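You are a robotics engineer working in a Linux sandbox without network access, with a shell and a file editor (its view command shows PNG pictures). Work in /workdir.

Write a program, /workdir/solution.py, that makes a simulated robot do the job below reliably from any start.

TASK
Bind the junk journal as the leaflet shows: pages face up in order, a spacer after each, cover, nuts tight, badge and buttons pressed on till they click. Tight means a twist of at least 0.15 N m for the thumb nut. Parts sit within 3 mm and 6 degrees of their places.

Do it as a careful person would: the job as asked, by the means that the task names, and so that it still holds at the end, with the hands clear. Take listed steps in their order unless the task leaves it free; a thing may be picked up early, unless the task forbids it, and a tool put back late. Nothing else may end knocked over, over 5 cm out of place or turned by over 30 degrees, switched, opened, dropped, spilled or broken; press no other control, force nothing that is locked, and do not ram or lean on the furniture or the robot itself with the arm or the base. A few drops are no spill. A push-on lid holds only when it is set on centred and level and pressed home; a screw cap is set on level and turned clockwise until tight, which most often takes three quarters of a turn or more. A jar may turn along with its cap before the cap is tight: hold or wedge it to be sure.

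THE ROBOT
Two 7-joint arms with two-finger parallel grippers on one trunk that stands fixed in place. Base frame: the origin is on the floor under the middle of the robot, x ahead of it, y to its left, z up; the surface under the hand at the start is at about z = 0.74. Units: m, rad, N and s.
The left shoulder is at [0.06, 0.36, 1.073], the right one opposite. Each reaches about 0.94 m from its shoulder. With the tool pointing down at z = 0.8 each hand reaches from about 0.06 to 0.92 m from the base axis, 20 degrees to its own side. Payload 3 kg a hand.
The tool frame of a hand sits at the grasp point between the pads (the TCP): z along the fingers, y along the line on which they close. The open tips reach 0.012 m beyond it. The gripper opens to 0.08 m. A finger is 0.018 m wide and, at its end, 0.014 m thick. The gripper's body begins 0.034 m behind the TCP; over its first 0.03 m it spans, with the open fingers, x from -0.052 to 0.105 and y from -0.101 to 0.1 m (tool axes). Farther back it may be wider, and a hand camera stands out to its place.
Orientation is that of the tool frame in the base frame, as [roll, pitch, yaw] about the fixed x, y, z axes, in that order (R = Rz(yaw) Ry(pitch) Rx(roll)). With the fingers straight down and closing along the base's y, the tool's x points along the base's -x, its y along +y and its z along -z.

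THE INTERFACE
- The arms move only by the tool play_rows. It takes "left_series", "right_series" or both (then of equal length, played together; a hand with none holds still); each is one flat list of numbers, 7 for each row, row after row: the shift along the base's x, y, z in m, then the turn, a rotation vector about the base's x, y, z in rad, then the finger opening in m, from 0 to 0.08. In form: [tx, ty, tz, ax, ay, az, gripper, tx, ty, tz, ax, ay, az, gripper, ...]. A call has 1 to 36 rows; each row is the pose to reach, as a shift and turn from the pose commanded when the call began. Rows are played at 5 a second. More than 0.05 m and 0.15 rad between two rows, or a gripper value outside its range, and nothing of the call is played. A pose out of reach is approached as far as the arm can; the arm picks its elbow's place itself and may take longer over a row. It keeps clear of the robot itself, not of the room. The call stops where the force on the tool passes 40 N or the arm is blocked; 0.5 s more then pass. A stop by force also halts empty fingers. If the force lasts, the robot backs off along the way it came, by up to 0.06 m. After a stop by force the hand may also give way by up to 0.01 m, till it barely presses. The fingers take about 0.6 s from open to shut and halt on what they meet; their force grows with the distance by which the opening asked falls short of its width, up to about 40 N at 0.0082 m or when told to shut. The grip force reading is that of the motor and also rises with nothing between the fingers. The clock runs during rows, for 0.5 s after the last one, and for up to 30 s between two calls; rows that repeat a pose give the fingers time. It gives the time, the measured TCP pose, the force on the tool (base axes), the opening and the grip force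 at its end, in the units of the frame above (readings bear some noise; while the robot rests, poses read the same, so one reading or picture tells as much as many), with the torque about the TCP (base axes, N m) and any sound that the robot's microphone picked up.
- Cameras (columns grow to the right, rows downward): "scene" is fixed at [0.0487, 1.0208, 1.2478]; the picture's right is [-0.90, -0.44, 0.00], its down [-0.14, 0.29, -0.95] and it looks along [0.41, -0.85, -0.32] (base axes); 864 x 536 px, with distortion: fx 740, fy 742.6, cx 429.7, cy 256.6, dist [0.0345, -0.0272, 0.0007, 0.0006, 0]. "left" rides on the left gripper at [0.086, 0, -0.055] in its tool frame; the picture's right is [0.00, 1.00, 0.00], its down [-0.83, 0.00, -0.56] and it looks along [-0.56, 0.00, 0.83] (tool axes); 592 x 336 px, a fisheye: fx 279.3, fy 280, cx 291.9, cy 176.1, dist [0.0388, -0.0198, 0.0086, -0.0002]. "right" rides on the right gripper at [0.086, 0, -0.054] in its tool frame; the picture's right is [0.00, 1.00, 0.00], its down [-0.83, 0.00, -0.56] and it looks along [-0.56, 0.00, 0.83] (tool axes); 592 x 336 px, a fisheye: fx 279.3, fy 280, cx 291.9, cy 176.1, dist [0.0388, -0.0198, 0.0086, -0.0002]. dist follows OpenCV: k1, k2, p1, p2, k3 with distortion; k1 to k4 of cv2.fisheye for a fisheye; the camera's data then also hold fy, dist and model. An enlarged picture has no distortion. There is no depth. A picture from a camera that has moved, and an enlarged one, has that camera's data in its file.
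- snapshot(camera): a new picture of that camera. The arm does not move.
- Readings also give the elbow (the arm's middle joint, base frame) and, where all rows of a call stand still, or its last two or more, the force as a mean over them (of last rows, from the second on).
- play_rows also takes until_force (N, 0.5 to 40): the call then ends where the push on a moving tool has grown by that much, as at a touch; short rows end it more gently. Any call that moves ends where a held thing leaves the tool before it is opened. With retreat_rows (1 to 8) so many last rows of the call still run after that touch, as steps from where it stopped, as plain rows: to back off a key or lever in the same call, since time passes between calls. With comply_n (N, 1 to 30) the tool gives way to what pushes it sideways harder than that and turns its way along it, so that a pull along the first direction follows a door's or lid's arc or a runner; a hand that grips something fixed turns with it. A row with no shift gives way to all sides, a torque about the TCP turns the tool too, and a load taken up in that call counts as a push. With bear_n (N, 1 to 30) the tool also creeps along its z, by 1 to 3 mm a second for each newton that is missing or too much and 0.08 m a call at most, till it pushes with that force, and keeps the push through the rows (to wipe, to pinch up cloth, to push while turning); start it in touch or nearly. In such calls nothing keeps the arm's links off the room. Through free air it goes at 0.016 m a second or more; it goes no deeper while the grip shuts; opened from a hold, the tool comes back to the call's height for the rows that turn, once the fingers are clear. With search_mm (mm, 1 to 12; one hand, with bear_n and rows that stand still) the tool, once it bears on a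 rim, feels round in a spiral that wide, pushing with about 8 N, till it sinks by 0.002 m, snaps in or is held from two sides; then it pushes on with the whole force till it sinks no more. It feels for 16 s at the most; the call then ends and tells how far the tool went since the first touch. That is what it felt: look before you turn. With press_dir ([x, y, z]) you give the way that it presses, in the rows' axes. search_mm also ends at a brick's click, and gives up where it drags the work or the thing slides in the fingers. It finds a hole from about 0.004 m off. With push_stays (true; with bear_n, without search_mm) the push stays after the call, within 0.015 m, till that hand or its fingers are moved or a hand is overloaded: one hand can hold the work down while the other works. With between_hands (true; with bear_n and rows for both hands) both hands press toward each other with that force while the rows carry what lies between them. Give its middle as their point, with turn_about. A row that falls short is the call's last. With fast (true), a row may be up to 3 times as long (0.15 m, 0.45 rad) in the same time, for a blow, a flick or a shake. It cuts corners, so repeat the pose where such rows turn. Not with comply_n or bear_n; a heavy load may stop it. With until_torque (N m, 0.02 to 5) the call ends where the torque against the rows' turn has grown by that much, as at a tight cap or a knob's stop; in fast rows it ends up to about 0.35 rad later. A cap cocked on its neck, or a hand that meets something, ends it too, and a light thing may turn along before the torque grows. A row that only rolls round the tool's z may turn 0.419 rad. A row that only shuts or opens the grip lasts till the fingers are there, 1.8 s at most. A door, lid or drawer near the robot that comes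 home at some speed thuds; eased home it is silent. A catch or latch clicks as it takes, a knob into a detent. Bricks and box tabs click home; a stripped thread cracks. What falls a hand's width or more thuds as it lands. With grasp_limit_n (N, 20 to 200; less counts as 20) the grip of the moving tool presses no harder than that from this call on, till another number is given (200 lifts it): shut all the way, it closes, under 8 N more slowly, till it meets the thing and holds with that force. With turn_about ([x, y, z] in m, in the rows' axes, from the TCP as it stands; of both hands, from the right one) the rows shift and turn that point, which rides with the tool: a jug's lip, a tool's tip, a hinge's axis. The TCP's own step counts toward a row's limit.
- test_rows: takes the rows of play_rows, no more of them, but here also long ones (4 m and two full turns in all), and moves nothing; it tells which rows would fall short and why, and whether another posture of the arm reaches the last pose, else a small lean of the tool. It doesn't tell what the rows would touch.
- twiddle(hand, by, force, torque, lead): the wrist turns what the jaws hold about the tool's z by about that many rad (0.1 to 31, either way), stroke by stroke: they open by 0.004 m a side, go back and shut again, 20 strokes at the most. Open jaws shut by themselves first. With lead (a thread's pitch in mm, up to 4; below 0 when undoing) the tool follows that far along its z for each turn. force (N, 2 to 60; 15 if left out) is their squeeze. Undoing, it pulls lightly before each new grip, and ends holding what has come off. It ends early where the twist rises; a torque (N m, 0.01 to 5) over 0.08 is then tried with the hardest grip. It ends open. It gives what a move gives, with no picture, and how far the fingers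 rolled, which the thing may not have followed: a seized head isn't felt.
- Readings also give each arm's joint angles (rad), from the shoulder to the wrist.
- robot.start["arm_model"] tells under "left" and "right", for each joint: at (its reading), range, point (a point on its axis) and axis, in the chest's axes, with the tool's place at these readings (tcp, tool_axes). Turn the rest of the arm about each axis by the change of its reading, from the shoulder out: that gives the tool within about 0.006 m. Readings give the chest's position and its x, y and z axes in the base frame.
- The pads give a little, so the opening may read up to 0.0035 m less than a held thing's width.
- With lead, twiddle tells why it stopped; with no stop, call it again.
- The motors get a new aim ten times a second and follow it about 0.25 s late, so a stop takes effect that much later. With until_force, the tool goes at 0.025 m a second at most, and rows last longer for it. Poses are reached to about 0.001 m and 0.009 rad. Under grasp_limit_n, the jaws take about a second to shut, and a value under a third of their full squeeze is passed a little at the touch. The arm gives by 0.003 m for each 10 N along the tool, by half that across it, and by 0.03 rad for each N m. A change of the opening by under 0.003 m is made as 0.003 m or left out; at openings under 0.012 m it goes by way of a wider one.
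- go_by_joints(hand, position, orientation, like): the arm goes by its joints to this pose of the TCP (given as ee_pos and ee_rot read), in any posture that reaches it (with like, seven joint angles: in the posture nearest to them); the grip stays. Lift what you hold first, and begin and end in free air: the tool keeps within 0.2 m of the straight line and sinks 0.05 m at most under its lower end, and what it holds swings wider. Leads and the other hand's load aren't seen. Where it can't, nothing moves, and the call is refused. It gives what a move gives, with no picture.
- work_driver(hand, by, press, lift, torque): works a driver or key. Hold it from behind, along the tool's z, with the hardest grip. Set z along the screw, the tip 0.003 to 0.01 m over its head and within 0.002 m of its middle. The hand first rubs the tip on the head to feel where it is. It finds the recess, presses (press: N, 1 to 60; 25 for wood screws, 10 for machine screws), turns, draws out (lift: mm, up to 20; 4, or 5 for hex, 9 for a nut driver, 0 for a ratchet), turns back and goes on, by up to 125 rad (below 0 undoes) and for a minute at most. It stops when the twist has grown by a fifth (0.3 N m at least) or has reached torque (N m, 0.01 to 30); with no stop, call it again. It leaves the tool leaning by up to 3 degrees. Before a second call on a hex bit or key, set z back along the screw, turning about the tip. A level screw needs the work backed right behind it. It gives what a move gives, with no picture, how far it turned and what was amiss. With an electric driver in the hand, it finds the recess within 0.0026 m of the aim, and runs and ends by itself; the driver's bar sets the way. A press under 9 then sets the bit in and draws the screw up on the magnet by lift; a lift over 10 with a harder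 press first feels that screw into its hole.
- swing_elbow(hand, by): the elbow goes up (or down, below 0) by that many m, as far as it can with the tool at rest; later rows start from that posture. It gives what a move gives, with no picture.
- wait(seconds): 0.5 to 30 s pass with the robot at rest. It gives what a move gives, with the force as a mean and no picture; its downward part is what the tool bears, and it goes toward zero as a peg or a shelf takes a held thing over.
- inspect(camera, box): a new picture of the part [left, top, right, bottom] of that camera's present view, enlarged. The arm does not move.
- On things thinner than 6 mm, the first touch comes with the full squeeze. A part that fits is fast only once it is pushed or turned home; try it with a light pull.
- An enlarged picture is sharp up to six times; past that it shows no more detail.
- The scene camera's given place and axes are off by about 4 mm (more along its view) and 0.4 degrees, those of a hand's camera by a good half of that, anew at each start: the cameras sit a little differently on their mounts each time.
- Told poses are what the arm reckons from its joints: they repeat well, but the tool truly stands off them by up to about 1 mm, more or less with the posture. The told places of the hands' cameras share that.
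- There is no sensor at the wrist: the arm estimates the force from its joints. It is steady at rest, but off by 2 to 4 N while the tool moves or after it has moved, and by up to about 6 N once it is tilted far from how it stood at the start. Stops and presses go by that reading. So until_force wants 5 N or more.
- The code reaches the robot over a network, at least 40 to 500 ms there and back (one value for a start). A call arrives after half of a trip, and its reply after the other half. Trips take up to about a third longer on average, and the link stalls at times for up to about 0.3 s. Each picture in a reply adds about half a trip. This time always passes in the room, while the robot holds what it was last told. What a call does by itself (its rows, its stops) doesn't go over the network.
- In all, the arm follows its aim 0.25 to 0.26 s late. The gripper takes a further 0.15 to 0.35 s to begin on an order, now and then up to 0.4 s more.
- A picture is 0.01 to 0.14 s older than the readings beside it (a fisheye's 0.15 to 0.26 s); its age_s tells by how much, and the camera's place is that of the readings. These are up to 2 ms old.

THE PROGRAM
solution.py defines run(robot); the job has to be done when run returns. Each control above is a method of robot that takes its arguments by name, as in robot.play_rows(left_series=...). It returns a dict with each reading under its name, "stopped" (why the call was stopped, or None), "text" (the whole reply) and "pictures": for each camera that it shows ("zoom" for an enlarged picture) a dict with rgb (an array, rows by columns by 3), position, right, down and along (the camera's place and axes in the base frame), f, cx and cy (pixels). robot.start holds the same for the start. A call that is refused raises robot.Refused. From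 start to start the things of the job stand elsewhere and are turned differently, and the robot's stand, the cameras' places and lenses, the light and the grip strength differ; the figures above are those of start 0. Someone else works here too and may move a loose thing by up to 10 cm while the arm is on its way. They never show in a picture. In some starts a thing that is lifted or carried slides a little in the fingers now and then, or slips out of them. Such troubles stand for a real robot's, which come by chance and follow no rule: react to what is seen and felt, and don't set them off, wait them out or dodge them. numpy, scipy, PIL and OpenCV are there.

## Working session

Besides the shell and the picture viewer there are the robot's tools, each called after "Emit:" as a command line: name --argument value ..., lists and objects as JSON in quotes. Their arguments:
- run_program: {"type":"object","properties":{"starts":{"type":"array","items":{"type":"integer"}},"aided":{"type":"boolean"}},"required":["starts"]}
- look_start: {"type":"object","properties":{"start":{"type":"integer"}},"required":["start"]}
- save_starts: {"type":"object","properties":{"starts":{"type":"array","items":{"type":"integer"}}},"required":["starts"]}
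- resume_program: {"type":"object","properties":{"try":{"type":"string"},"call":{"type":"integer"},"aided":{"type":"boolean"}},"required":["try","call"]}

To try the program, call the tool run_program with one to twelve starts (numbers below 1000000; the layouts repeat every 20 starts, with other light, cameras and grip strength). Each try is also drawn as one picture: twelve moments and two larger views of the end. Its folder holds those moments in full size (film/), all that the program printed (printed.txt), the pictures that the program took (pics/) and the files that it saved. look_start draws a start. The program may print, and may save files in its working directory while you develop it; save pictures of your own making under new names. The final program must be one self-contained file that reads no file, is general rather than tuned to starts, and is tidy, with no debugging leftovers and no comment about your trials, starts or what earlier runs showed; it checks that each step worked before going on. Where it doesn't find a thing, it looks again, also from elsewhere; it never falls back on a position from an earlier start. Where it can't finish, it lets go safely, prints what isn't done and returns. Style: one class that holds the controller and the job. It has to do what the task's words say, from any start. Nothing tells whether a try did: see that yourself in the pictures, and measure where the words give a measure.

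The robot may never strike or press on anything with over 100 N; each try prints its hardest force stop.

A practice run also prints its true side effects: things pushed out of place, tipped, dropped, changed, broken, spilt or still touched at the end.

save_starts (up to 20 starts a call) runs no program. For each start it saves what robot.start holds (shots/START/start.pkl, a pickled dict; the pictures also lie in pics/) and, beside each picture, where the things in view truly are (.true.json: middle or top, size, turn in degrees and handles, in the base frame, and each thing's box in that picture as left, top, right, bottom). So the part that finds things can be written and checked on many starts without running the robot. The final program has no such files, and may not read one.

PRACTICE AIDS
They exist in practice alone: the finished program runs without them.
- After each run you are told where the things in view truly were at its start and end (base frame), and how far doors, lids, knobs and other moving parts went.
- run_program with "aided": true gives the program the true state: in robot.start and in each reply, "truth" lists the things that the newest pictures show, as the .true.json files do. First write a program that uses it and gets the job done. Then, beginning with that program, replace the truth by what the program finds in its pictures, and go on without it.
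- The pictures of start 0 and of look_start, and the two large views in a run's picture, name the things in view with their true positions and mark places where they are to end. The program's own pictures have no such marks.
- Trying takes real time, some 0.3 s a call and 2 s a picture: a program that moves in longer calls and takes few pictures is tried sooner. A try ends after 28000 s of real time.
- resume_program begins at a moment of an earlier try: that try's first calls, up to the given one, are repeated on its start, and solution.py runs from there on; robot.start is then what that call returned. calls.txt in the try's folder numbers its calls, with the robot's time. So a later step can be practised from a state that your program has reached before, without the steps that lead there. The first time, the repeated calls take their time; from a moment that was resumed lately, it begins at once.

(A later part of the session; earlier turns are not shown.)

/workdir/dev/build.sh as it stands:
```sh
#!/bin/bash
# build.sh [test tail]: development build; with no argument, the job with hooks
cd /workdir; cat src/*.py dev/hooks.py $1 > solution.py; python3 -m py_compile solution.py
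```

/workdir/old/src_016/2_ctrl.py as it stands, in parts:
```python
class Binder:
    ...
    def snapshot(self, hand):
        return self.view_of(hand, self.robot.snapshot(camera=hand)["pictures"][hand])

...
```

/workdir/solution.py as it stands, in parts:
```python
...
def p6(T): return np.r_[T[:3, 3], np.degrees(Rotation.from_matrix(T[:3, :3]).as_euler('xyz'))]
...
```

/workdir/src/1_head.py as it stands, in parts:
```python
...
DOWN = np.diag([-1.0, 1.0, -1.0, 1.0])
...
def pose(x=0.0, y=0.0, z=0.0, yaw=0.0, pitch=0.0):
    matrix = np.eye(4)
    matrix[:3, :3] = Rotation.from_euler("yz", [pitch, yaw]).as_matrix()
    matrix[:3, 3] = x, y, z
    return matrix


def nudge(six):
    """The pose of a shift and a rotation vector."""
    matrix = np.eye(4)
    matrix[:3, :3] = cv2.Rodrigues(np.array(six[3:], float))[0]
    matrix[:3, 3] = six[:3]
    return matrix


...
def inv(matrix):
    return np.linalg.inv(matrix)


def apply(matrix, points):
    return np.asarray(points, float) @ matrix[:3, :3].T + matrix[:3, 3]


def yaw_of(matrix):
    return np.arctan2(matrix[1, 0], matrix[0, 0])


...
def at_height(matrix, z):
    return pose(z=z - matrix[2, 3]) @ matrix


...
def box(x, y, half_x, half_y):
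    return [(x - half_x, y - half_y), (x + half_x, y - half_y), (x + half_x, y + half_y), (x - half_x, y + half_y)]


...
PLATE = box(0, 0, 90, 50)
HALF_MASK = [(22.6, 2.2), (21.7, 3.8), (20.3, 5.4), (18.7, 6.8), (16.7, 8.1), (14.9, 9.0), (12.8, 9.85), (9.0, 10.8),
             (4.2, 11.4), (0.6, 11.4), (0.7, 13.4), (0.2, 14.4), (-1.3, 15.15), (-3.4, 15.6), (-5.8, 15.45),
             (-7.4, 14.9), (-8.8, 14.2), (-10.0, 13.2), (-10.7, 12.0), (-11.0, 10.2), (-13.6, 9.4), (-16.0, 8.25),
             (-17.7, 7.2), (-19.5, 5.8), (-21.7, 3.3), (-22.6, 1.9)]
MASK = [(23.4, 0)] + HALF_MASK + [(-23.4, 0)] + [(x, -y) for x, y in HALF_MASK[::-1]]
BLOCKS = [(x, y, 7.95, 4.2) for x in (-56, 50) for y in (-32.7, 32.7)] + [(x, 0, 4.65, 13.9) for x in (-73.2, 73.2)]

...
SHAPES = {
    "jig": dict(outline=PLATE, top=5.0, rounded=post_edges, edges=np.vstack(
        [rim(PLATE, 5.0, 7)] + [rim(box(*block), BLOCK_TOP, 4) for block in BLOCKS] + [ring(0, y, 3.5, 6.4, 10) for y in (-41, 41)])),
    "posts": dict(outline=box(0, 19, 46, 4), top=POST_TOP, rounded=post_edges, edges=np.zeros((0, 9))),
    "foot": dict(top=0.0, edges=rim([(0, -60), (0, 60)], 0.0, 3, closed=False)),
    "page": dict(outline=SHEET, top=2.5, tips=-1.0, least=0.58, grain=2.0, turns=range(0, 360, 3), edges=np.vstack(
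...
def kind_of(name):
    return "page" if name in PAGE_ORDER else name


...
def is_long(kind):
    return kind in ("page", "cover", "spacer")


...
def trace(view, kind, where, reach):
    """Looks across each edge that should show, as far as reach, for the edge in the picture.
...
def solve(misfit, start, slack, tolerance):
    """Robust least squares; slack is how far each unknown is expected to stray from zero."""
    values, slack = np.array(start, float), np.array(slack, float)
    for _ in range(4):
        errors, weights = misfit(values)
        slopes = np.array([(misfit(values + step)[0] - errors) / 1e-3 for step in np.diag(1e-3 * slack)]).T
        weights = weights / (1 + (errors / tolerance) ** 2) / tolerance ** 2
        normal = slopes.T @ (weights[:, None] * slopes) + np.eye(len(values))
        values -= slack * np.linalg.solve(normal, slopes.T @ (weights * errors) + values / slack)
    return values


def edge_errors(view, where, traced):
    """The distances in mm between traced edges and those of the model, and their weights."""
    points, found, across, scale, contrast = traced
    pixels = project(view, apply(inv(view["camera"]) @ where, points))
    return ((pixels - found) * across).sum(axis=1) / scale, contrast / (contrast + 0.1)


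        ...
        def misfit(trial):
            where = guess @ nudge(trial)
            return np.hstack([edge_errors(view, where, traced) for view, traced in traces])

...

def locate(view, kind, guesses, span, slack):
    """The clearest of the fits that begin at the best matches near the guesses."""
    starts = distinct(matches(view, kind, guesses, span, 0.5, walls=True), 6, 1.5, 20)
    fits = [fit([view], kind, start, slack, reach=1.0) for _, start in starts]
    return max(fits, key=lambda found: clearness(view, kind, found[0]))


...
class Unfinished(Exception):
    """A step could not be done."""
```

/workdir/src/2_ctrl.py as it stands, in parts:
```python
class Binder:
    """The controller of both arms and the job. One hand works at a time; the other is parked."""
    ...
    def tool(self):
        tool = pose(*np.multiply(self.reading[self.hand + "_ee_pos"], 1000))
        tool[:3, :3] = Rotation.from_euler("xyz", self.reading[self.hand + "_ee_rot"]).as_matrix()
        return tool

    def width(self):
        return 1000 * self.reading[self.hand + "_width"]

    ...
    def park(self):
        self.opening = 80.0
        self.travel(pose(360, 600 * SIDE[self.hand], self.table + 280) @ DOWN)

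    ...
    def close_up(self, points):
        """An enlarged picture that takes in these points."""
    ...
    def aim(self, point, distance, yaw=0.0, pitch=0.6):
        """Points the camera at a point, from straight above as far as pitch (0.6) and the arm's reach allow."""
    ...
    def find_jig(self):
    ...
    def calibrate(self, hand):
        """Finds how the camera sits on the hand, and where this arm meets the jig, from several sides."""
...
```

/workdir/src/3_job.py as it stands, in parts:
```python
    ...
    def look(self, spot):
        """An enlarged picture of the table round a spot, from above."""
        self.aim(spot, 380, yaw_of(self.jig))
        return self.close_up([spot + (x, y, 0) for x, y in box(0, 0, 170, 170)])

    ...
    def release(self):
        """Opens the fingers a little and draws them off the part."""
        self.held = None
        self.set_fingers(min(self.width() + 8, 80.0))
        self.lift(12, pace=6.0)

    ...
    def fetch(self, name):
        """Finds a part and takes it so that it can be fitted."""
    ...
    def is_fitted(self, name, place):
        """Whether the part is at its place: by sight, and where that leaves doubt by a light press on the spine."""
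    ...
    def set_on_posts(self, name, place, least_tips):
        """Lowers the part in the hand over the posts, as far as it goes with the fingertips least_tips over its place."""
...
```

```bash
cd /workdir; cat > dev/ed.py <<'E'
def sub(f, a, b, n=1):
    s=open(f).read(); assert s.count(a)>=1, (f,a); open(f,'w').write(s.replace(a,b) if n==0 else s.replace(a,b,n))
def between(f, a, b, new):
    s=open(f).read(); i=s.index(a); j=s.index(b,i); open(f,'w').write(s[:i]+new+s[j:])
H,C,J='/workdir/src/1_head.py','/workdir/src/2_ctrl.py','/workdir/src/3_job.py'
E
python3 - <<'E'
exec(open('/workdir/dev/ed.py').read())
between(H,'    errors, weights = misfit(values)\n    scale = np.hstack','def locate(','''    where = guess @ nudge(values)
    return where, min(agreement(view, kind, where)[0] for view in views)


def agreement(view, kind, where):
    """The share of a shape's edges that show in the picture, and the same with faint ones counting for little."""
    traced = trace(view, kind, where, 0.25)
    if traced is None:
        return 0.0, 0.0
    errors, weights = edge_errors(view, where, traced)
    weights = weights * (abs(errors) < np.maximum(0.45 if kind == "nut" else 0.27, 0.9 / traced[3]))
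    return float(np.mean(weights > 0)), float(np.mean(weights))


def clearness(view, kind, where):
    return agreement(view, kind, where)[1]


''')
import numpy as np
HM=[(22.6, 2.2), (21.7, 3.8), (20.3, 5.4), (18.7, 6.8), (16.7, 8.1), (14.9, 9.0), (12.8, 9.85), (9.0, 10.8),(4.2, 11.4), (0.6, 11.4), (0.7, 13.4), (0.2, 14.4), (-1.3, 15.15), (-3.4, 15.6), (-5.8, 15.45),(-7.4, 14.9), (-8.8, 14.2), (-10.0, 13.2), (-10.7, 12.0), (-11.0, 10.2), (-13.6, 9.4), (-16.0, 8.25),(-17.7, 7.2), (-19.5, 5.8), (-21.7, 3.3), (-22.6, 1.9)]
HM=[(round(x*0.993,1),round(y*0.994,1)) for x,y in HM]
between(H,'HALF_MASK = [','BLOCKS =','HALF_MASK = [%s,\n             %s,\n             %s]\nMASK = [(23.2, 0)] + HALF_MASK + [(-23.2, 0)] + [(x, -y) for x, y in HALF_MASK[::-1]]\n'%tuple(', '.join(map(str,HM[a:b])) for a,b in((0,9),(9,18),(18,26))))
E
cat > dev/dropper.py <<'E'

# ======== emulated slips
import random as _rnd
class Dropper:
    def __init__(self, robot, binder): self.robot, self.b, self.rows = robot, binder, None
    def __getattr__(self, k): return getattr(self.robot, k)
    def play_rows(self, **o):
        key = self.b.hand + '_series'; s = list(o[key]); n = len(s) // 7
        if self.b.held is None or 'until_force' in o or 'bear_n' in o: 
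            if self.b.held is not None: self.rows = None
            return self.robot.play_rows(**o)
        if self.rows is None or self.rows >= n:
            if self.rows is not None: self.rows -= n
            return self.robot.play_rows(**o)
        k = self.rows; self.rows = None; s = (s + s[-7:] * 4)[:7 * (k + 4)]
        for i in range(k, k + 4): s[7 * i + 6] = min(0.08, self.b.width() / 1000 + 0.006)
        self.robot.play_rows(**{key: s})
        return self.robot.play_rows(**{key: [0.0] * 21})
def truth_of(b):
    return [t for t in b.reading.get('truth', [])]
E
cat > dev/t_drop.py <<'E'
NAMES = {'nut': 'thumb nut', 'button': 'bone button', 'badge': 'mask badge', 'spacer': 'spacer strip', 'cover': 'front cover'}
def run(robot):
    b = Binder(robot); D = b.robot = Dropper(robot, b); _rnd.seed(float(robot.start['right_ee_pos'][0]))
    b.find_jig()
    for hand in ('right', 'left'): b.calibrate(hand)
    steps = list(b.steps()); log = open('drops.pkl', 'wb')
    g = b.tool() @ pose(z=-300); r = robot.test_rows(left_series=[0, 0, 0.05, 0, 0, 0, 0.08, 0.7, 0, 0, 0, 0, 0, 0.08]); print({k: v for k, v in r.items() if k != 'pictures'})
    r = robot.test_rows(left_series=[0, 0, 0.05, 0, 0, 0, 0.08]); print({k: v for k, v in r.items() if k != 'pictures'})
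    def stay(name, place):
        if b.set_on_posts(name, place, 0.0): b.release()
    for name, place, method in steps[:11][::1] + steps[11:]:
        kind = kind_of(name)
        if method == b.screw_on: method = stay
        try:
            for _ in range(1 if is_long(kind) else 3):
                b.note('=====', name); b.fetch(name); D.rows = _rnd.randint(2, 7) if _rnd.random() < 0.8 else _rnd.randint(8, 15)
                try: method(name, place); b.note('no drop'); break
                except Slipped: pass
                at = b.tool(); spot = at_height(at, b.table)[:3, 3]; b.note('SLIPPED', p6(inv(b.jig) @ at @ DOWN)); b.release()
                b.look(spot); n0 = len(_VIEWS) - 1
                T = robot.snapshot(camera=b.hand)['truth']; full = NAMES.get(name, name + ' page')
                mine = sorted([t for t in T if t['name'] == full], key=lambda t: np.hypot(*(np.array(t['centre'][:2]) * 1000 - spot[:2])))
                if mine:
                    c = np.array(mine[0]['centre']) * 1000; b.note('TRUTH', name, apply(inv(b.jig), c), 'from slip', c[:2] - spot[:2], mine[0]['yaw'], 'tilt', mine[0]['tilt'], mine[0]['foot_top_z'])
                    b.hints[name].insert(0, np.r_[c[:2], b.table])
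                    if mine[0]['tilt'] > 2 or c[2] > b.table + 10:
                        for turn in (0.8, -0.8):
                            b.aim(c, 220, yaw_of(b.jig) + turn, 0.3); b.close_up([c + (x, y, 0) for x, y in box(0, 0, *[85 if is_long(kind) else 40] * 2)])
                else: b.note('TRUTH none')
                _pk.dump((name, n0, len(_VIEWS) - 1, spot, T), log); log.flush()
                if not mine or (mine[0]['tilt'] > 8) or (abs(apply(inv(b.jig), c)[:2]) < (72, 40)).all():
                    if is_long(kind) and mine and b.is_fitted(name, place): b.stack_top = place[2, 3] + SHAPES[kind]['top']
                    raise Unfinished('awkward')
            else:
                b.fetch(name); method(name, pose(z=b.stack_top - place[2, 3]) @ place)
                if is_long(kind): b.stack_top += SHAPES[kind]['top']
        except (Unfinished, Slipped) as e:
            b.note('GAVE UP', repr(e))
            if b.held is not None: b.release()
        for s in steps: s[1][2, 3] = b.stack_top
    b.park()
E
dev/build.sh "dev/dropper.py dev/t_drop.py"; python3 dev/names.py solution.py | grep -v "unused local"
```

```text
unused globals ['_', '_time', 'run', 'truth_of']
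unknown attrs {'note'} never read {'bind', '__init__'}
```

Emit:
run_program --starts '[306,311,315,308,300,302]' --aided true

```text
start 306: the program ran to its end; ended at 1128 s after 670 calls; force stops 2, the hardest at 45 N; side effects: tj nut0 on the floor; picture: runs/019_start306/film.png
truly, at the start (base frame, m): blue page middle [0.526, 0.169, 0.758], turned -84.0 degrees; spacer strip middle [0.355, 0.275, 0.757], turned -90.0 degrees; red page middle [0.52, -0.185, 0.758], turned -90.0 degrees; spacer strip middle [0.355, 0.225, 0.757], turned -90.0 degrees; yellow page middle [0.508, 0.089, 0.758], turned -91.0 degrees; spacer strip middle [0.355, 0.175, 0.757], turned -90.0 degrees; green page middle [0.537, 0.255, 0.758], turned -95.0 degrees; spacer strip middle [0.355, 0.125, 0.757], turned -90.0 degrees; purple page middle [0.509, -0.367, 0.758], turned -94.0 degrees; spacer strip middle [0.355, 0.075, 0.757], turned -90.0 degrees; front cover middle [0.515, -0.281, 0.758], turned -87.0 degrees; thumb nut middle [0.413, -0.227, 0.746], turned -26.0 degrees; thumb nut middle [0.35, -0.16, 0.746], turned 69.0 degrees; mask badge middle [0.411, -0.167, 0.744], turned 136.0 degrees; bone button middle [0.276, -0.309, 0.744], turned 45.0 degrees; bone button middle [0.405, -0.322, 0.744], turned -99.0 degrees
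truly, at the end (base frame, m): blue page middle [0.485, 0.01, 0.751], turned 91.0 degrees; red page middle [0.481, -0.049, 0.768], turned -90.0 degrees; spacer strip middle [0.355, 0.225, 0.757], turned -90.0 degrees; yellow page middle [0.483, -0.063, 0.774], turned -90.0 degrees; spacer strip middle [0.355, 0.175, 0.757], turned -90.0 degrees; green page middle [0.481, -0.05, 0.785], turned -89.0 degrees; spacer strip middle [0.481, -0.03, 0.78], turned -90.0 degrees; purple page middle [0.481, -0.05, 0.794], turned -89.0 degrees; spacer strip middle [0.394, -0.138, 0.743], turned 83.0 degrees; front cover middle [0.48, -0.05, 0.805], turned -89.0 degrees; thumb nut middle [0.706, -0.638, 0.012], turned -14.0 degrees; thumb nut middle [0.369, -0.222, 0.746], turned -52.0 degrees; mask badge middle [0.409, -0.17, 0.744], turned 88.0 degrees; bone button middle [0.276, -0.309, 0.744], turned 45.0 degrees; bone button middle [0.432, -0.124, 0.744], turned 61.0 degrees; clogged ring middle [0.36, 0.69, 0.749], turned -90.0 degrees
ntre': [0.405, -0.322, 0.744], 'size': [0.017, 0.017, 0.009], 'yaw': -99.0, 'tilt': 0, 'foot_top_z': [0.74, 0.749]}]}
{'stopped': None, 'text': 'every row is in reach', 'every row is in reach': '', 'truth': [{'name': 'blue page', 'centre': [0.526, 0.169, 0.758], 'size': [0.056, 0.136, 0.008], 'yaw': -84.0, 'tilt': 0, 'foot_top_z': [0.754, 0.762]}, {'name': 'spacer strip', 'centre': [0.355, 0.275, 0.757], 'size': [0.014, 0.106, 0.006], 'yaw': -90.0, 'tilt': 0, 'foot_top_z': [0.754, 0.76]}, {'name': 'red page', 'centre': [0.52, -0.185, 0.758], 'size': [0.056, 0.136, 0.008], 'yaw': -90.0, 'tilt': 0, 'foot_top_z': [0.754, 0.762]}, {'name': 'spacer strip', 'centre': [0.355, 0.225, 0.757], 'size': [0.014, 0.106, 0.006], 'yaw': -90.0, 'tilt': 0, 'foot_top_z':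 [0.754, 0.76]}, {'name': 'yellow page', 'centre': [0.508, 0.089, 0.758], 'size': [0.056, 0.136, 0.008], 'yaw': -91.0, 'tilt': 0, 'foot_top_z': [0.754, 0.762]}, {'name': 'spacer strip', 'centre': [0.355, 0.175, 0.757], 'size': [0.014, 0.106, 0.006], 'yaw': -90.0, 'tilt': 0, 'foot_top_z': [0.754, 0.76]}, {'name': 'green page', 'centre': [0.537, 0.255, 0.758], 'size': [0.056, 0.136, 0.008], 'yaw': -95.0, 'tilt': 0, 'foot_top_z': [0.754, 0.762]}, {'name': 'spacer strip', 'centre': [0.355, 0.125, 0.757], 'size': [0.014, 0.106, 0.006], 'yaw': -90.0, 'tilt': 0, 'foot_top_z': [0.754, 0.76]}, {'name': 'purple page', 'centre': [0.509, -0.367, 0.758], 'size': [0.056, 0.136, 0.008], 'yaw': -94.0, 'tilt': 0, 'foot_top_z': [0.754, 0.762]}, {'name': 'spacer strip', 'centre': [0.355, 0.075, 0.757], 'size': [0.014, 0.106, 0.006], 'yaw': -90.0, 'tilt': 0, 'foot_top_z': [0.754, 0.76]}, {'name': 'front cover', 'centre': [0.515, -0.281, 0.758], 'size': [0.056, 0.136, 0.009], 'yaw': -87.0, 'tilt': 0, 'foot_top_z': [0.754, 0.763]}, {'name': 'thumb nut', 'centre': [0.413, -0.227, 0.746], 'size': [0.023, 0.023, 0.012], 'yaw': -26.0, 'tilt': 0, 'foot_top_z': [0.74, 0.752]}, {'name': 'thumb nut', 'centre': [0.35, -0.16, 0.746], 'size': [0.023, 0.023, 0.012], 'yaw': 69.0, 'tilt': 0, 'foot_top_z': [0.74, 0.752]}, {'name': 'mask badge', 'centre': [0.411, -0.167, 0.744], 'size': [0.031, 0.046, 0.008], 'yaw': 136.0, 'tilt': 0, 'foot_top_z': [0.74, 0.748]}, {'name': 'bone button', 'centre': [0.276, -0.309, 0.744], 'size': [0.017, 0.017, 0.009], 'yaw': 45.0, 'tilt': 0, 'foot_top_z': [0.74, 0.749]}, {'name': 'bone button', 'centre': [0.405, -0.322, 0.744], 'size': [0.017, 0.017, 0.009], 'yaw': -99.0, 'tilt': 0, 'foot_top_z': [0.74, 0.749]}]}

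start 311: the program crashed; ended at 1223 s after 568 calls; force stops 2, the hardest at 40 N; side effects: none; picture: runs/019_start311/film.png
truly, at the start (base frame, m): blue page middle [0.508, 0.075, 0.758], turned -94.0 degrees; spacer strip middle [0.355, 0.175, 0.757], turned -90.0 degrees; red page middle [0.52, -0.285, 0.758], turned -90.0 degrees; spacer strip middle [0.355, 0.125, 0.757], turned -90.0 degrees; yellow page middle [0.528, -0.011, 0.758], turned -93.0 degrees; spacer strip middle [0.355, 0.075, 0.757], turned -90.0 degrees; green page middle [0.52, 0.165, 0.758], turned -88.0 degrees; spacer strip middle [0.355, 0.025, 0.757], turned -90.0 degrees; purple page middle [0.535, -0.459, 0.758], turned -98.0 degrees; spacer strip middle [0.355, -0.025, 0.757], turned -90.0 degrees; front cover middle [0.514, -0.369, 0.758], turned -82.0 degrees; thumb nut middle [0.409, -0.357, 0.746], turned 140.0 degrees; thumb nut middle [0.56, -0.586, 0.746], turned -51.0 degrees; mask badge middle [0.294, -0.448, 0.744], turned 94.0 degrees; bone button middle [0.409, -0.312, 0.744], turned 62.0 degrees; bone button middle [0.323, -0.185, 0.744], turned -47.0 degrees
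truly, at the end (base frame, m): blue page middle [0.488, -0.077, 0.747], turned -90.0 degrees; spacer strip middle [0.472, -0.111, 0.761], turned -101.0 degrees; red page middle [0.481, -0.151, 0.768], turned -90.0 degrees; spacer strip middle [0.404, 0.053, 0.748], turned 108.0 degrees; yellow page middle [0.514, -0.058, 0.753], turned -92.0 degrees; spacer strip middle [0.462, -0.099, 0.755], turned -99.0 degrees; green page middle [0.52, 0.141, 0.756], turned -87.0 degrees; spacer strip middle [0.481, -0.131, 0.763], turned -90.0 degrees; purple page middle [0.481, -0.151, 0.776], turned -90.0 degrees; spacer strip middle [0.473, -0.1, 0.763], turned 90.0 degrees; front cover middle [0.491, -0.213, 0.754], turned -90.0 degrees; thumb nut middle [0.438, -0.131, 0.817], turned 164.0 degrees; thumb nut middle [0.56, -0.586, 0.746], turned -51.0 degrees; mask badge middle [0.33, -0.3, 0.744], turned -135.0 degrees; bone button middle [0.429, -0.356, 0.744], turned 87.0 degrees; bone button middle [0.323, -0.185, 0.744], turned -47.0 degrees
rip', 'centre': [0.355, -0.025, 0.757], 'size': [0.014, 0.106, 0.006], 'yaw': -90.0, 'tilt': 0, 'foot_top_z': [0.754, 0.76]}, {'name': 'front cover', 'centre': [0.514, -0.369, 0.758], 'size': [0.056, 0.136, 0.009], 'yaw': -82.0, 'tilt': 0, 'foot_top_z': [0.754, 0.763]}, {'name': 'thumb nut', 'centre': [0.409, -0.357, 0.746], 'size': [0.023, 0.023, 0.012], 'yaw': 140.0, 'tilt': 0, 'foot_top_z': [0.74, 0.752]}, {'name': 'thumb nut', 'centre': [0.56, -0.586, 0.746], 'size': [0.023, 0.023, 0.012], 'yaw': -51.0, 'tilt': 0, 'foot_top_z': [0.74, 0.752]}, {'name': 'mask badge', 'centre': [0.294, -0.448, 0.744], 'size': [0.031, 0.046, 0.008], 'yaw': 94.0, 'tilt': 0, 'foot_top_z': [0.74, 0.748]}, {'name': 'bone button', 'centre': [0.409, -0.312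, 0.744], 'size': [0.017, 0.017, 0.009], 'yaw': 62.0, 'tilt': 0, 'foot_top_z': [0.74, 0.749]}, {'name': 'bone button', 'centre': [0.323, -0.185, 0.744], 'size': [0.017, 0.017, 0.009], 'yaw': -47.0, 'tilt': 0, 'foot_top_z': [0.74, 0.749]}]}
Traceback (most recent call last):
  File "solution.py", line 1180, in run
    b.note('=====', name); b.fetch(name); D.rows = _rnd.randint(2, 7) if _rnd.random() < 0.8 else _rnd.randint(8, 15)
                           ~~~~~~~^^^^^^
  File "solution.py", line 914, in fetch
    self.travel(above)
    ~~~~~~~~~~~^^^^^^^
  File "solution.py", line 609, in travel
    self.move(*goals, rest=3)
    ~~~~~~~~~^^^^^^^^^^^^^^^^
  File "solution.py", line 574, in move
    stop = self.play(rows + ([] if tools else [last] * rest), **options)
  File "solution.py", line 1140, in _play2
    try: return _play(self, tools, **o)
                ~~~~~^^^^^^^^^^^^^^^^^^
  File "solution.py", line 551, in play
    self.reading = self.robot.play_rows(**{self.hand + "_series": [float(value) for value in series]}, **options)
                   ~~~~~~~~~~~~~~~~~~~~^^^^^^^^^^^^^^^^^^^^^^^^^^^^^^^^^^^^^^^^^^^^^^^^^^^^^^^^^^^^^^^^^^^^^^^^^^
  File "solution.py", line 1155, in play_rows
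    return self.robot.play_rows(**o)
           ~~~~~~~~~~~~~~~~~~~~^^^^^
Refused: row 1 steps farther than a row can; nothing moved

start 315: the program ran to its end; ended at 1085 s after 609 calls; force stops 0; side effects: none; picture: runs/019_start315/film.png
truly, at the start (base frame, m): blue page middle [0.566, 0.124, 0.758], turned -96.0 degrees; spacer strip middle [0.405, 0.225, 0.757], turned -90.0 degrees; red page middle [0.565, -0.232, 0.758], turned -89.0 degrees; spacer strip middle [0.405, 0.175, 0.757], turned -90.0 degrees; yellow page middle [0.57, 0.035, 0.758], turned -90.0 degrees; spacer strip middle [0.405, 0.125, 0.757], turned -90.0 degrees; green page middle [0.556, 0.211, 0.758], turned -91.0 degrees; spacer strip middle [0.405, 0.075, 0.757], turned -90.0 degrees; purple page middle [0.572, -0.41, 0.758], turned -82.0 degrees; spacer strip middle [0.405, 0.025, 0.757], turned -90.0 degrees; front cover middle [0.576, -0.316, 0.758], turned -88.0 degrees; thumb nut middle [0.316, -0.058, 0.746], turned 127.0 degrees; thumb nut middle [0.669, -0.135, 0.746], turned 60.0 degrees; mask badge middle [0.451, -0.207, 0.744], turned 177.0 degrees; bone button middle [0.41, -0.11, 0.744], turned 30.0 degrees; bone button middle [0.33, -0.127, 0.744], turned 126.0 degrees
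truly, at the end (base frame, m): blue page middle [0.56, 0.098, 0.756], turned -98.0 degrees; spacer strip middle [0.471, -0.142, 0.769], turned -91.0 degrees; red page middle [0.531, -0.118, 0.764], turned -88.0 degrees; spacer strip middle [0.488, -0.035, 0.743], turned 82.0 degrees; yellow page middle [0.37, -0.27, 0.744], turned -87.0 degrees; spacer strip middle [0.418, 0.106, 0.748], turned -90.0 degrees; green page middle [0.551, 0.177, 0.754], turned -91.0 degrees; spacer strip middle [0.405, 0.075, 0.757], turned -90.0 degrees; purple page middle [0.551, -0.278, 0.755], turned -88.0 degrees; spacer strip middle [0.531, -0.081, 0.763], turned -89.0 degrees; front cover middle [0.576, -0.313, 0.759], turned -87.0 degrees; thumb nut middle [0.472, -0.069, 0.768], turned 141.0 degrees; thumb nut middle [0.576, -0.117, 0.768], turned 62.0 degrees; mask badge middle [0.534, -0.127, 0.772], turned -67.0 degrees; bone button middle [0.418, -0.11, 0.744], turned 34.0 degrees; bone button middle [0.465, -0.118, 0.767], turned 99.0 degrees
'centre': [0.33, -0.127, 0.744], 'size': [0.017, 0.017, 0.009], 'yaw': 126.0, 'tilt': 0, 'foot_top_z': [0.74, 0.749]}]}
{'stopped': None, 'text': 'every row is in reach', 'every row is in reach': '', 'truth': [{'name': 'blue page', 'centre': [0.566, 0.124, 0.758], 'size': [0.056, 0.136, 0.008], 'yaw': -96.0, 'tilt': 0, 'foot_top_z': [0.754, 0.762]}, {'name': 'spacer strip', 'centre': [0.405, 0.225, 0.757], 'size': [0.014, 0.106, 0.006], 'yaw': -90.0, 'tilt': 0, 'foot_top_z': [0.754, 0.76]}, {'name': 'red page', 'centre': [0.565, -0.232, 0.758], 'size': [0.056, 0.136, 0.008], 'yaw': -89.0, 'tilt': 0, 'foot_top_z': [0.754, 0.762]}, {'name': 'spacer strip', 'centre': [0.405, 0.175, 0.757], 'size': [0.014, 0.106, 0.006], 'yaw': -90.0, 'tilt':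 0, 'foot_top_z': [0.754, 0.76]}, {'name': 'yellow page', 'centre': [0.57, 0.035, 0.758], 'size': [0.056, 0.136, 0.008], 'yaw': -90.0, 'tilt': 0, 'foot_top_z': [0.754, 0.762]}, {'name': 'spacer strip', 'centre': [0.405, 0.125, 0.757], 'size': [0.014, 0.106, 0.006], 'yaw': -90.0, 'tilt': 0, 'foot_top_z': [0.754, 0.76]}, {'name': 'green page', 'centre': [0.556, 0.211, 0.758], 'size': [0.056, 0.136, 0.008], 'yaw': -91.0, 'tilt': 0, 'foot_top_z': [0.754, 0.762]}, {'name': 'spacer strip', 'centre': [0.405, 0.075, 0.757], 'size': [0.014, 0.106, 0.006], 'yaw': -90.0, 'tilt': 0, 'foot_top_z': [0.754, 0.76]}, {'name': 'purple page', 'centre': [0.572, -0.41, 0.758], 'size': [0.056, 0.136, 0.008], 'yaw': -82.0, 'tilt': 0, 'foot_top_z': [0.754, 0.762]}, {'name': 'spacer strip', 'centre': [0.405, 0.025, 0.757], 'size': [0.014, 0.106, 0.006], 'yaw': -90.0, 'tilt': 0, 'foot_top_z': [0.754, 0.76]}, {'name': 'front cover', 'centre': [0.576, -0.316, 0.758], 'size': [0.056, 0.136, 0.009], 'yaw': -88.0, 'tilt': 0, 'foot_top_z': [0.754, 0.763]}, {'name': 'thumb nut', 'centre': [0.316, -0.058, 0.746], 'size': [0.023, 0.023, 0.012], 'yaw': 127.0, 'tilt': 0, 'foot_top_z': [0.74, 0.752]}, {'name': 'thumb nut', 'centre': [0.669, -0.135, 0.746], 'size': [0.023, 0.023, 0.012], 'yaw': 60.0, 'tilt': 0, 'foot_top_z': [0.74, 0.752]}, {'name': 'mask badge', 'centre': [0.451, -0.207, 0.744], 'size': [0.031, 0.046, 0.008], 'yaw': 177.0, 'tilt': 0, 'foot_top_z': [0.74, 0.748]}, {'name': 'bone button', 'centre': [0.41, -0.11, 0.744], 'size': [0.017, 0.017, 0.009], 'yaw': 30.0, 'tilt': 0, 'foot_top_z': [0.74, 0.749]}, {'name': 'bone button', 'centre': [0.33, -0.127, 0.744], 'size': [0.017, 0.017, 0.009], 'yaw': 126.0, 'tilt': 0, 'foot_top_z': [0.74, 0.749]}]}

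start 308: the program ran to its end; ended at 1913 s after 874 calls; force stops 3, the hardest at 40 N; side effects: none; picture: runs/019_start308/film.png
truly, at the start (base frame, m): blue page middle [0.606, 0.026, 0.758], turned -84.0 degrees; spacer strip middle [0.455, 0.125, 0.757], turned -90.0 degrees; red page middle [0.619, -0.333, 0.758], turned -84.0 degrees; spacer strip middle [0.455, 0.075, 0.757], turned -90.0 degrees; yellow page middle [0.628, -0.061, 0.758], turned -85.0 degrees; spacer strip middle [0.455, 0.025, 0.757], turned -90.0 degrees; green page middle [0.626, 0.112, 0.758], turned -94.0 degrees; spacer strip middle [0.455, -0.012, 0.748], turned -90.0 degrees; purple page middle [0.613, -0.513, 0.758], turned -83.0 degrees; spacer strip middle [0.455, -0.075, 0.757], turned -90.0 degrees; front cover middle [0.619, -0.424, 0.758], turned -93.0 degrees; thumb nut middle [0.488, -0.293, 0.746], turned -49.0 degrees; thumb nut middle [0.579, -0.619, 0.746], turned -80.0 degrees; mask badge middle [0.39, -0.271, 0.744], turned 70.0 degrees; bone button middle [0.358, -0.155, 0.744], turned 58.0 degrees; bone button middle [0.36, -0.469, 0.744], turned 66.0 degrees
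truly, at the end (base frame, m): blue page middle [0.58, -0.2, 0.764], turned -90.0 degrees; spacer strip middle [0.476, -0.193, 0.756], turned -117.0 degrees; red page middle [0.578, -0.194, 0.79], turned 89.0 degrees; spacer strip middle [0.455, 0.093, 0.752], turned 180.0 degrees; yellow page middle [0.6, -0.141, 0.755], turned -90.0 degrees; spacer strip middle [0.455, 0.016, 0.752], turned 0.0 degrees; green page middle [0.577, -0.267, 0.746], turned 88.0 degrees; spacer strip middle [0.576, -0.108, 0.745], turned 86.0 degrees; purple page middle [0.607, -0.458, 0.76], turned -86.0 degrees; spacer strip middle [0.58, -0.181, 0.765], turned -90.0 degrees; front cover middle [0.619, -0.424, 0.758], turned -93.0 degrees; thumb nut middle [0.612, -0.216, 0.768], turned 55.0 degrees; thumb nut middle [0.544, -0.209, 0.774], turned 3.0 degrees; mask badge middle [0.467, -0.254, 0.744], turned 47.0 degrees; bone button middle [0.471, -0.17, 0.749], turned 168.0 degrees; bone button middle [0.36, -0.469, 0.744], turned 66.0 degrees
re': [0.36, -0.469, 0.744], 'size': [0.017, 0.017, 0.009], 'yaw': 66.0, 'tilt': 0, 'foot_top_z': [0.74, 0.749]}]}
{'stopped': None, 'text': 'every row is in reach', 'every row is in reach': '', 'truth': [{'name': 'blue page', 'centre': [0.606, 0.026, 0.758], 'size': [0.056, 0.136, 0.008], 'yaw': -84.0, 'tilt': 0, 'foot_top_z': [0.754, 0.762]}, {'name': 'spacer strip', 'centre': [0.455, 0.125, 0.757], 'size': [0.014, 0.106, 0.006], 'yaw': -90.0, 'tilt': 0, 'foot_top_z': [0.754, 0.76]}, {'name': 'red page', 'centre': [0.619, -0.333, 0.758], 'size': [0.056, 0.136, 0.008], 'yaw': -84.0, 'tilt': 0, 'foot_top_z': [0.754, 0.762]}, {'name': 'spacer strip', 'centre': [0.455, 0.075, 0.757], 'size': [0.014, 0.106, 0.006], 'yaw': -90.0, 'tilt': 0, 'foot_top_z':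 [0.754, 0.76]}, {'name': 'yellow page', 'centre': [0.628, -0.061, 0.758], 'size': [0.056, 0.136, 0.008], 'yaw': -85.0, 'tilt': 0, 'foot_top_z': [0.754, 0.762]}, {'name': 'spacer strip', 'centre': [0.455, 0.025, 0.757], 'size': [0.014, 0.106, 0.006], 'yaw': -90.0, 'tilt': 0, 'foot_top_z': [0.754, 0.76]}, {'name': 'green page', 'centre': [0.626, 0.112, 0.758], 'size': [0.056, 0.136, 0.008], 'yaw': -94.0, 'tilt': 0, 'foot_top_z': [0.754, 0.762]}, {'name': 'spacer strip', 'centre': [0.455, -0.012, 0.748], 'size': [0.014, 0.106, 0.006], 'yaw': -90.0, 'tilt': 0, 'foot_top_z': [0.745, 0.751]}, {'name': 'purple page', 'centre': [0.613, -0.513, 0.758], 'size': [0.056, 0.136, 0.008], 'yaw': -83.0, 'tilt': 0, 'foot_top_z': [0.754, 0.762]}, {'name': 'spacer strip', 'centre': [0.455, -0.075, 0.757], 'size': [0.014, 0.106, 0.006], 'yaw': -90.0, 'tilt': 0, 'foot_top_z': [0.754, 0.76]}, {'name': 'front cover', 'centre': [0.619, -0.424, 0.758], 'size': [0.056, 0.136, 0.009], 'yaw': -93.0, 'tilt': 0, 'foot_top_z': [0.754, 0.763]}, {'name': 'thumb nut', 'centre': [0.488, -0.293, 0.746], 'size': [0.023, 0.023, 0.012], 'yaw': -49.0, 'tilt': 0, 'foot_top_z': [0.74, 0.752]}, {'name': 'thumb nut', 'centre': [0.579, -0.619, 0.746], 'size': [0.023, 0.023, 0.012], 'yaw': -80.0, 'tilt': 0, 'foot_top_z': [0.74, 0.752]}, {'name': 'mask badge', 'centre': [0.39, -0.271, 0.744], 'size': [0.031, 0.046, 0.008], 'yaw': 70.0, 'tilt': 0, 'foot_top_z': [0.74, 0.748]}, {'name': 'bone button', 'centre': [0.358, -0.155, 0.744], 'size': [0.017, 0.017, 0.009], 'yaw': 58.0, 'tilt': 0, 'foot_top_z': [0.74, 0.749]}, {'name': 'bone button', 'centre': [0.36, -0.469, 0.744], 'size': [0.017, 0.017, 0.009], 'yaw': 66.0, 'tilt': 0, 'foot_top_z': [0.74, 0.749]}]}

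start 300: the program crashed; ended at 1063 s after 542 calls; force stops 2, the hardest at 45 N; side effects: none; picture: runs/019_start300/film.png
truly, at the start (base frame, m): blue page middle [0.67, 0.175, 0.758], turned -90.0 degrees; spacer strip middle [0.505, 0.275, 0.757], turned -90.0 degrees; red page middle [0.67, -0.185, 0.758], turned -90.0 degrees; spacer strip middle [0.505, 0.225, 0.757], turned -90.0 degrees; yellow page middle [0.656, 0.09, 0.758], turned -94.0 degrees; spacer strip middle [0.505, 0.175, 0.757], turned -90.0 degrees; green page middle [0.655, 0.271, 0.758], turned -92.0 degrees; spacer strip middle [0.505, 0.125, 0.757], turned -90.0 degrees; purple page middle [0.68, -0.357, 0.758], turned -86.0 degrees; spacer strip middle [0.505, 0.075, 0.757], turned -90.0 degrees; front cover middle [0.675, -0.269, 0.758], turned -83.0 degrees; thumb nut middle [0.57, 0.024, 0.746], turned -37.0 degrees; thumb nut middle [0.51, -0.116, 0.746], turned -78.0 degrees; mask badge middle [0.535, -0.463, 0.744], turned -122.0 degrees; bone button middle [0.553, -0.294, 0.744], turned -8.0 degrees; bone button middle [0.434, -0.232, 0.744], turned -112.0 degrees
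truly, at the end (base frame, m): blue page middle [0.654, 0.104, 0.765], turned -87.0 degrees; spacer strip middle [0.63, -0.031, 0.763], turned -90.0 degrees; red page middle [0.631, -0.073, 0.764], turned 91.0 degrees; spacer strip middle [0.551, 0.087, 0.755], turned 60.0 degrees; yellow page middle [0.654, 0.092, 0.758], turned -94.0 degrees; spacer strip middle [0.522, 0.149, 0.748], turned -90.0 degrees; green page middle [0.631, -0.05, 0.772], turned -90.0 degrees; spacer strip middle [0.579, 0.039, 0.747], turned 82.0 degrees; purple page middle [0.661, -0.236, 0.756], turned -89.0 degrees; spacer strip middle [0.546, 0.045, 0.747], turned 98.0 degrees; front cover middle [0.675, -0.266, 0.76], turned -85.0 degrees; thumb nut middle [0.619, 0.054, 0.756], turned 96.0 degrees; thumb nut middle [0.51, -0.116, 0.746], turned -78.0 degrees; mask badge middle [0.535, -0.463, 0.744], turned -122.0 degrees; bone button middle [0.553, -0.294, 0.744], turned -8.0 degrees; bone button middle [0.434, -0.232, 0.744], turned -112.0 degrees
0.746], 'size': [0.023, 0.023, 0.012], 'yaw': -37.0, 'tilt': 0, 'foot_top_z': [0.74, 0.752]}, {'name': 'thumb nut', 'centre': [0.51, -0.116, 0.746], 'size': [0.023, 0.023, 0.012], 'yaw': -78.0, 'tilt': 0, 'foot_top_z': [0.74, 0.752]}, {'name': 'mask badge', 'centre': [0.535, -0.463, 0.744], 'size': [0.031, 0.046, 0.008], 'yaw': -122.0, 'tilt': 0, 'foot_top_z': [0.74, 0.748]}, {'name': 'bone button', 'centre': [0.553, -0.294, 0.744], 'size': [0.017, 0.017, 0.009], 'yaw': -8.0, 'tilt': 0, 'foot_top_z': [0.74, 0.749]}, {'name': 'bone button', 'centre': [0.434, -0.232, 0.744], 'size': [0.017, 0.017, 0.009], 'yaw': -112.0, 'tilt': 0, 'foot_top_z': [0.74, 0.749]}]}
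Traceback (most recent call last):
  File "solution.py", line 1180, in run
    b.note('=====', name); b.fetch(name); D.rows = _rnd.randint(2, 7) if _rnd.random() < 0.8 else _rnd.randint(8, 15)
                           ~~~~~~~^^^^^^
  File "solution.py", line 904, in fetch
    view, where = self.find(name, mistaken)
                  ~~~~~~~~~^^^^^^^^^^^^^^^^
  File "solution.py", line 773, in find
    view = self.look(spot)
  File "solution.py", line 747, in look
    self.aim(spot, 380, yaw_of(self.jig))
    ~~~~~~~~^^^^^^^^^^^^^^^^^^^^^^^^^^^^^
  File "solution.py", line 672, in aim
    self.travel(tool)
    ~~~~~~~~~~~^^^^^^
  File "solution.py", line 609, in travel
    self.move(*goals, rest=3)
    ~~~~~~~~~^^^^^^^^^^^^^^^^
  File "solution.py", line 574, in move
    stop = self.play(rows + ([] if tools else [last] * rest), **options)
  File "solution.py", line 1140, in _play2
    try: return _play(self, tools, **o)
                ~~~~~^^^^^^^^^^^^^^^^^^
  File "solution.py", line 551, in play
    self.reading = self.robot.play_rows(**{self.hand + "_series": [float(value) for value in series]}, **options)
                   ~~~~~~~~~~~~~~~~~~~~^^^^^^^^^^^^^^^^^^^^^^^^^^^^^^^^^^^^^^^^^^^^^^^^^^^^^^^^^^^^^^^^^^^^^^^^^^
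  File "solution.py", line 1155, in play_rows
    return self.robot.play_rows(**o)
           ~~~~~~~~~~~~~~~~~~~~^^^^^
Refused: row 1 steps farther than a row can; nothing moved

start 302: the program ran to its end; ended at 1398 s after 754 calls; force stops 3, the hardest at 40 N; side effects: none; picture: runs/019_start302/film.png
truly, at the start (base frame, m): blue page middle [0.559, 0.175, 0.758], turned -86.0 degrees; spacer strip middle [0.405, 0.275, 0.757], turned -90.0 degrees; red page middle [0.566, -0.186, 0.758], turned -88.0 degrees; spacer strip middle [0.405, 0.225, 0.757], turned -90.0 degrees; yellow page middle [0.558, 0.086, 0.758], turned -90.0 degrees; spacer strip middle [0.405, 0.175, 0.757], turned -90.0 degrees; green page middle [0.575, 0.257, 0.758], turned -86.0 degrees; spacer strip middle [0.405, 0.125, 0.757], turned -90.0 degrees; purple page middle [0.577, -0.359, 0.758], turned -91.0 degrees; spacer strip middle [0.405, 0.075, 0.757], turned -90.0 degrees; front cover middle [0.554, -0.277, 0.758], turned -86.0 degrees; thumb nut middle [0.317, -0.019, 0.746], turned 22.0 degrees; thumb nut middle [0.364, -0.378, 0.746], turned -71.0 degrees; mask badge middle [0.333, -0.132, 0.744], turned -173.0 degrees; bone button middle [0.413, -0.355, 0.744], turned -29.0 degrees; bone button middle [0.399, -0.056, 0.744], turned 82.0 degrees
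truly, at the end (base frame, m): blue page middle [0.529, -0.049, 0.764], turned -90.0 degrees; spacer strip middle [0.53, -0.031, 0.795], turned -90.0 degrees; red page middle [0.522, -0.062, 0.774], turned -89.0 degrees; spacer strip middle [0.53, -0.031, 0.789], turned -90.0 degrees; yellow page middle [0.528, -0.117, 0.746], turned 88.0 degrees; spacer strip middle [0.451, 0.087, 0.748], turned -94.0 degrees; green page middle [0.53, -0.05, 0.784], turned -90.0 degrees; spacer strip middle [0.422, 0.108, 0.748], turned -91.0 degrees; purple page middle [0.52, -0.124, 0.752], turned -88.0 degrees; spacer strip middle [0.529, -0.03, 0.765], turned -90.0 degrees; front cover middle [0.553, -0.249, 0.756], turned -85.0 degrees; thumb nut middle [0.572, -0.031, 0.817], turned 76.0 degrees; thumb nut middle [0.487, -0.058, 0.795], turned 46.0 degrees; mask badge middle [0.536, -0.059, 0.791], turned -86.0 degrees; bone button middle [0.413, -0.355, 0.744], turned -29.0 degrees; bone button middle [0.407, -0.023, 0.744], turned -38.0 degrees
e': [0.399, -0.056, 0.744], 'size': [0.017, 0.017, 0.009], 'yaw': 82.0, 'tilt': 0, 'foot_top_z': [0.74, 0.749]}]}
{'stopped': None, 'text': 'every row is in reach', 'every row is in reach': '', 'truth': [{'name': 'blue page', 'centre': [0.559, 0.175, 0.758], 'size': [0.056, 0.136, 0.008], 'yaw': -86.0, 'tilt': 0, 'foot_top_z': [0.754, 0.762]}, {'name': 'spacer strip', 'centre': [0.405, 0.275, 0.757], 'size': [0.014, 0.106, 0.006], 'yaw': -90.0, 'tilt': 0, 'foot_top_z': [0.754, 0.76]}, {'name': 'red page', 'centre': [0.566, -0.186, 0.758], 'size': [0.056, 0.136, 0.008], 'yaw': -88.0, 'tilt': 0, 'foot_top_z': [0.754, 0.762]}, {'name': 'spacer strip', 'centre': [0.405, 0.225, 0.757], 'size': [0.014, 0.106, 0.006], 'yaw': -90.0, 'tilt': 0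, 'foot_top_z': [0.754, 0.76]}, {'name': 'yellow page', 'centre': [0.558, 0.086, 0.758], 'size': [0.056, 0.136, 0.008], 'yaw': -90.0, 'tilt': 0, 'foot_top_z': [0.754, 0.762]}, {'name': 'spacer strip', 'centre': [0.405, 0.175, 0.757], 'size': [0.014, 0.106, 0.006], 'yaw': -90.0, 'tilt': 0, 'foot_top_z': [0.754, 0.76]}, {'name': 'green page', 'centre': [0.575, 0.257, 0.758], 'size': [0.056, 0.136, 0.008], 'yaw': -86.0, 'tilt': 0, 'foot_top_z': [0.754, 0.762]}, {'name': 'spacer strip', 'centre': [0.405, 0.125, 0.757], 'size': [0.014, 0.106, 0.006], 'yaw': -90.0, 'tilt': 0, 'foot_top_z': [0.754, 0.76]}, {'name': 'purple page', 'centre': [0.577, -0.359, 0.758], 'size': [0.056, 0.136, 0.008], 'yaw': -91.0, 'tilt': 0, 'foot_top_z': [0.754, 0.762]}, {'name': 'spacer strip', 'centre': [0.405, 0.075, 0.757], 'size': [0.014, 0.106, 0.006], 'yaw': -90.0, 'tilt': 0, 'foot_top_z': [0.754, 0.76]}, {'name': 'front cover', 'centre': [0.554, -0.277, 0.758], 'size': [0.056, 0.136, 0.009], 'yaw': -86.0, 'tilt': 0, 'foot_top_z': [0.754, 0.763]}, {'name': 'thumb nut', 'centre': [0.317, -0.019, 0.746], 'size': [0.023, 0.023, 0.012], 'yaw': 22.0, 'tilt': 0, 'foot_top_z': [0.74, 0.752]}, {'name': 'thumb nut', 'centre': [0.364, -0.378, 0.746], 'size': [0.023, 0.023, 0.012], 'yaw': -71.0, 'tilt': 0, 'foot_top_z': [0.74, 0.752]}, {'name': 'mask badge', 'centre': [0.333, -0.132, 0.744], 'size': [0.031, 0.046, 0.008], 'yaw': -173.0, 'tilt': 0, 'foot_top_z': [0.74, 0.748]}, {'name': 'bone button', 'centre': [0.413, -0.355, 0.744], 'size': [0.017, 0.017, 0.009], 'yaw': -29.0, 'tilt': 0, 'foot_top_z': [0.74, 0.749]}, {'name': 'bone button', 'centre': [0.399, -0.056, 0.744], 'size': [0.017, 0.017, 0.009], 'yaw': 82.0, 'tilt': 0, 'foot_top_z': [0.74, 0.749]}]}
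```

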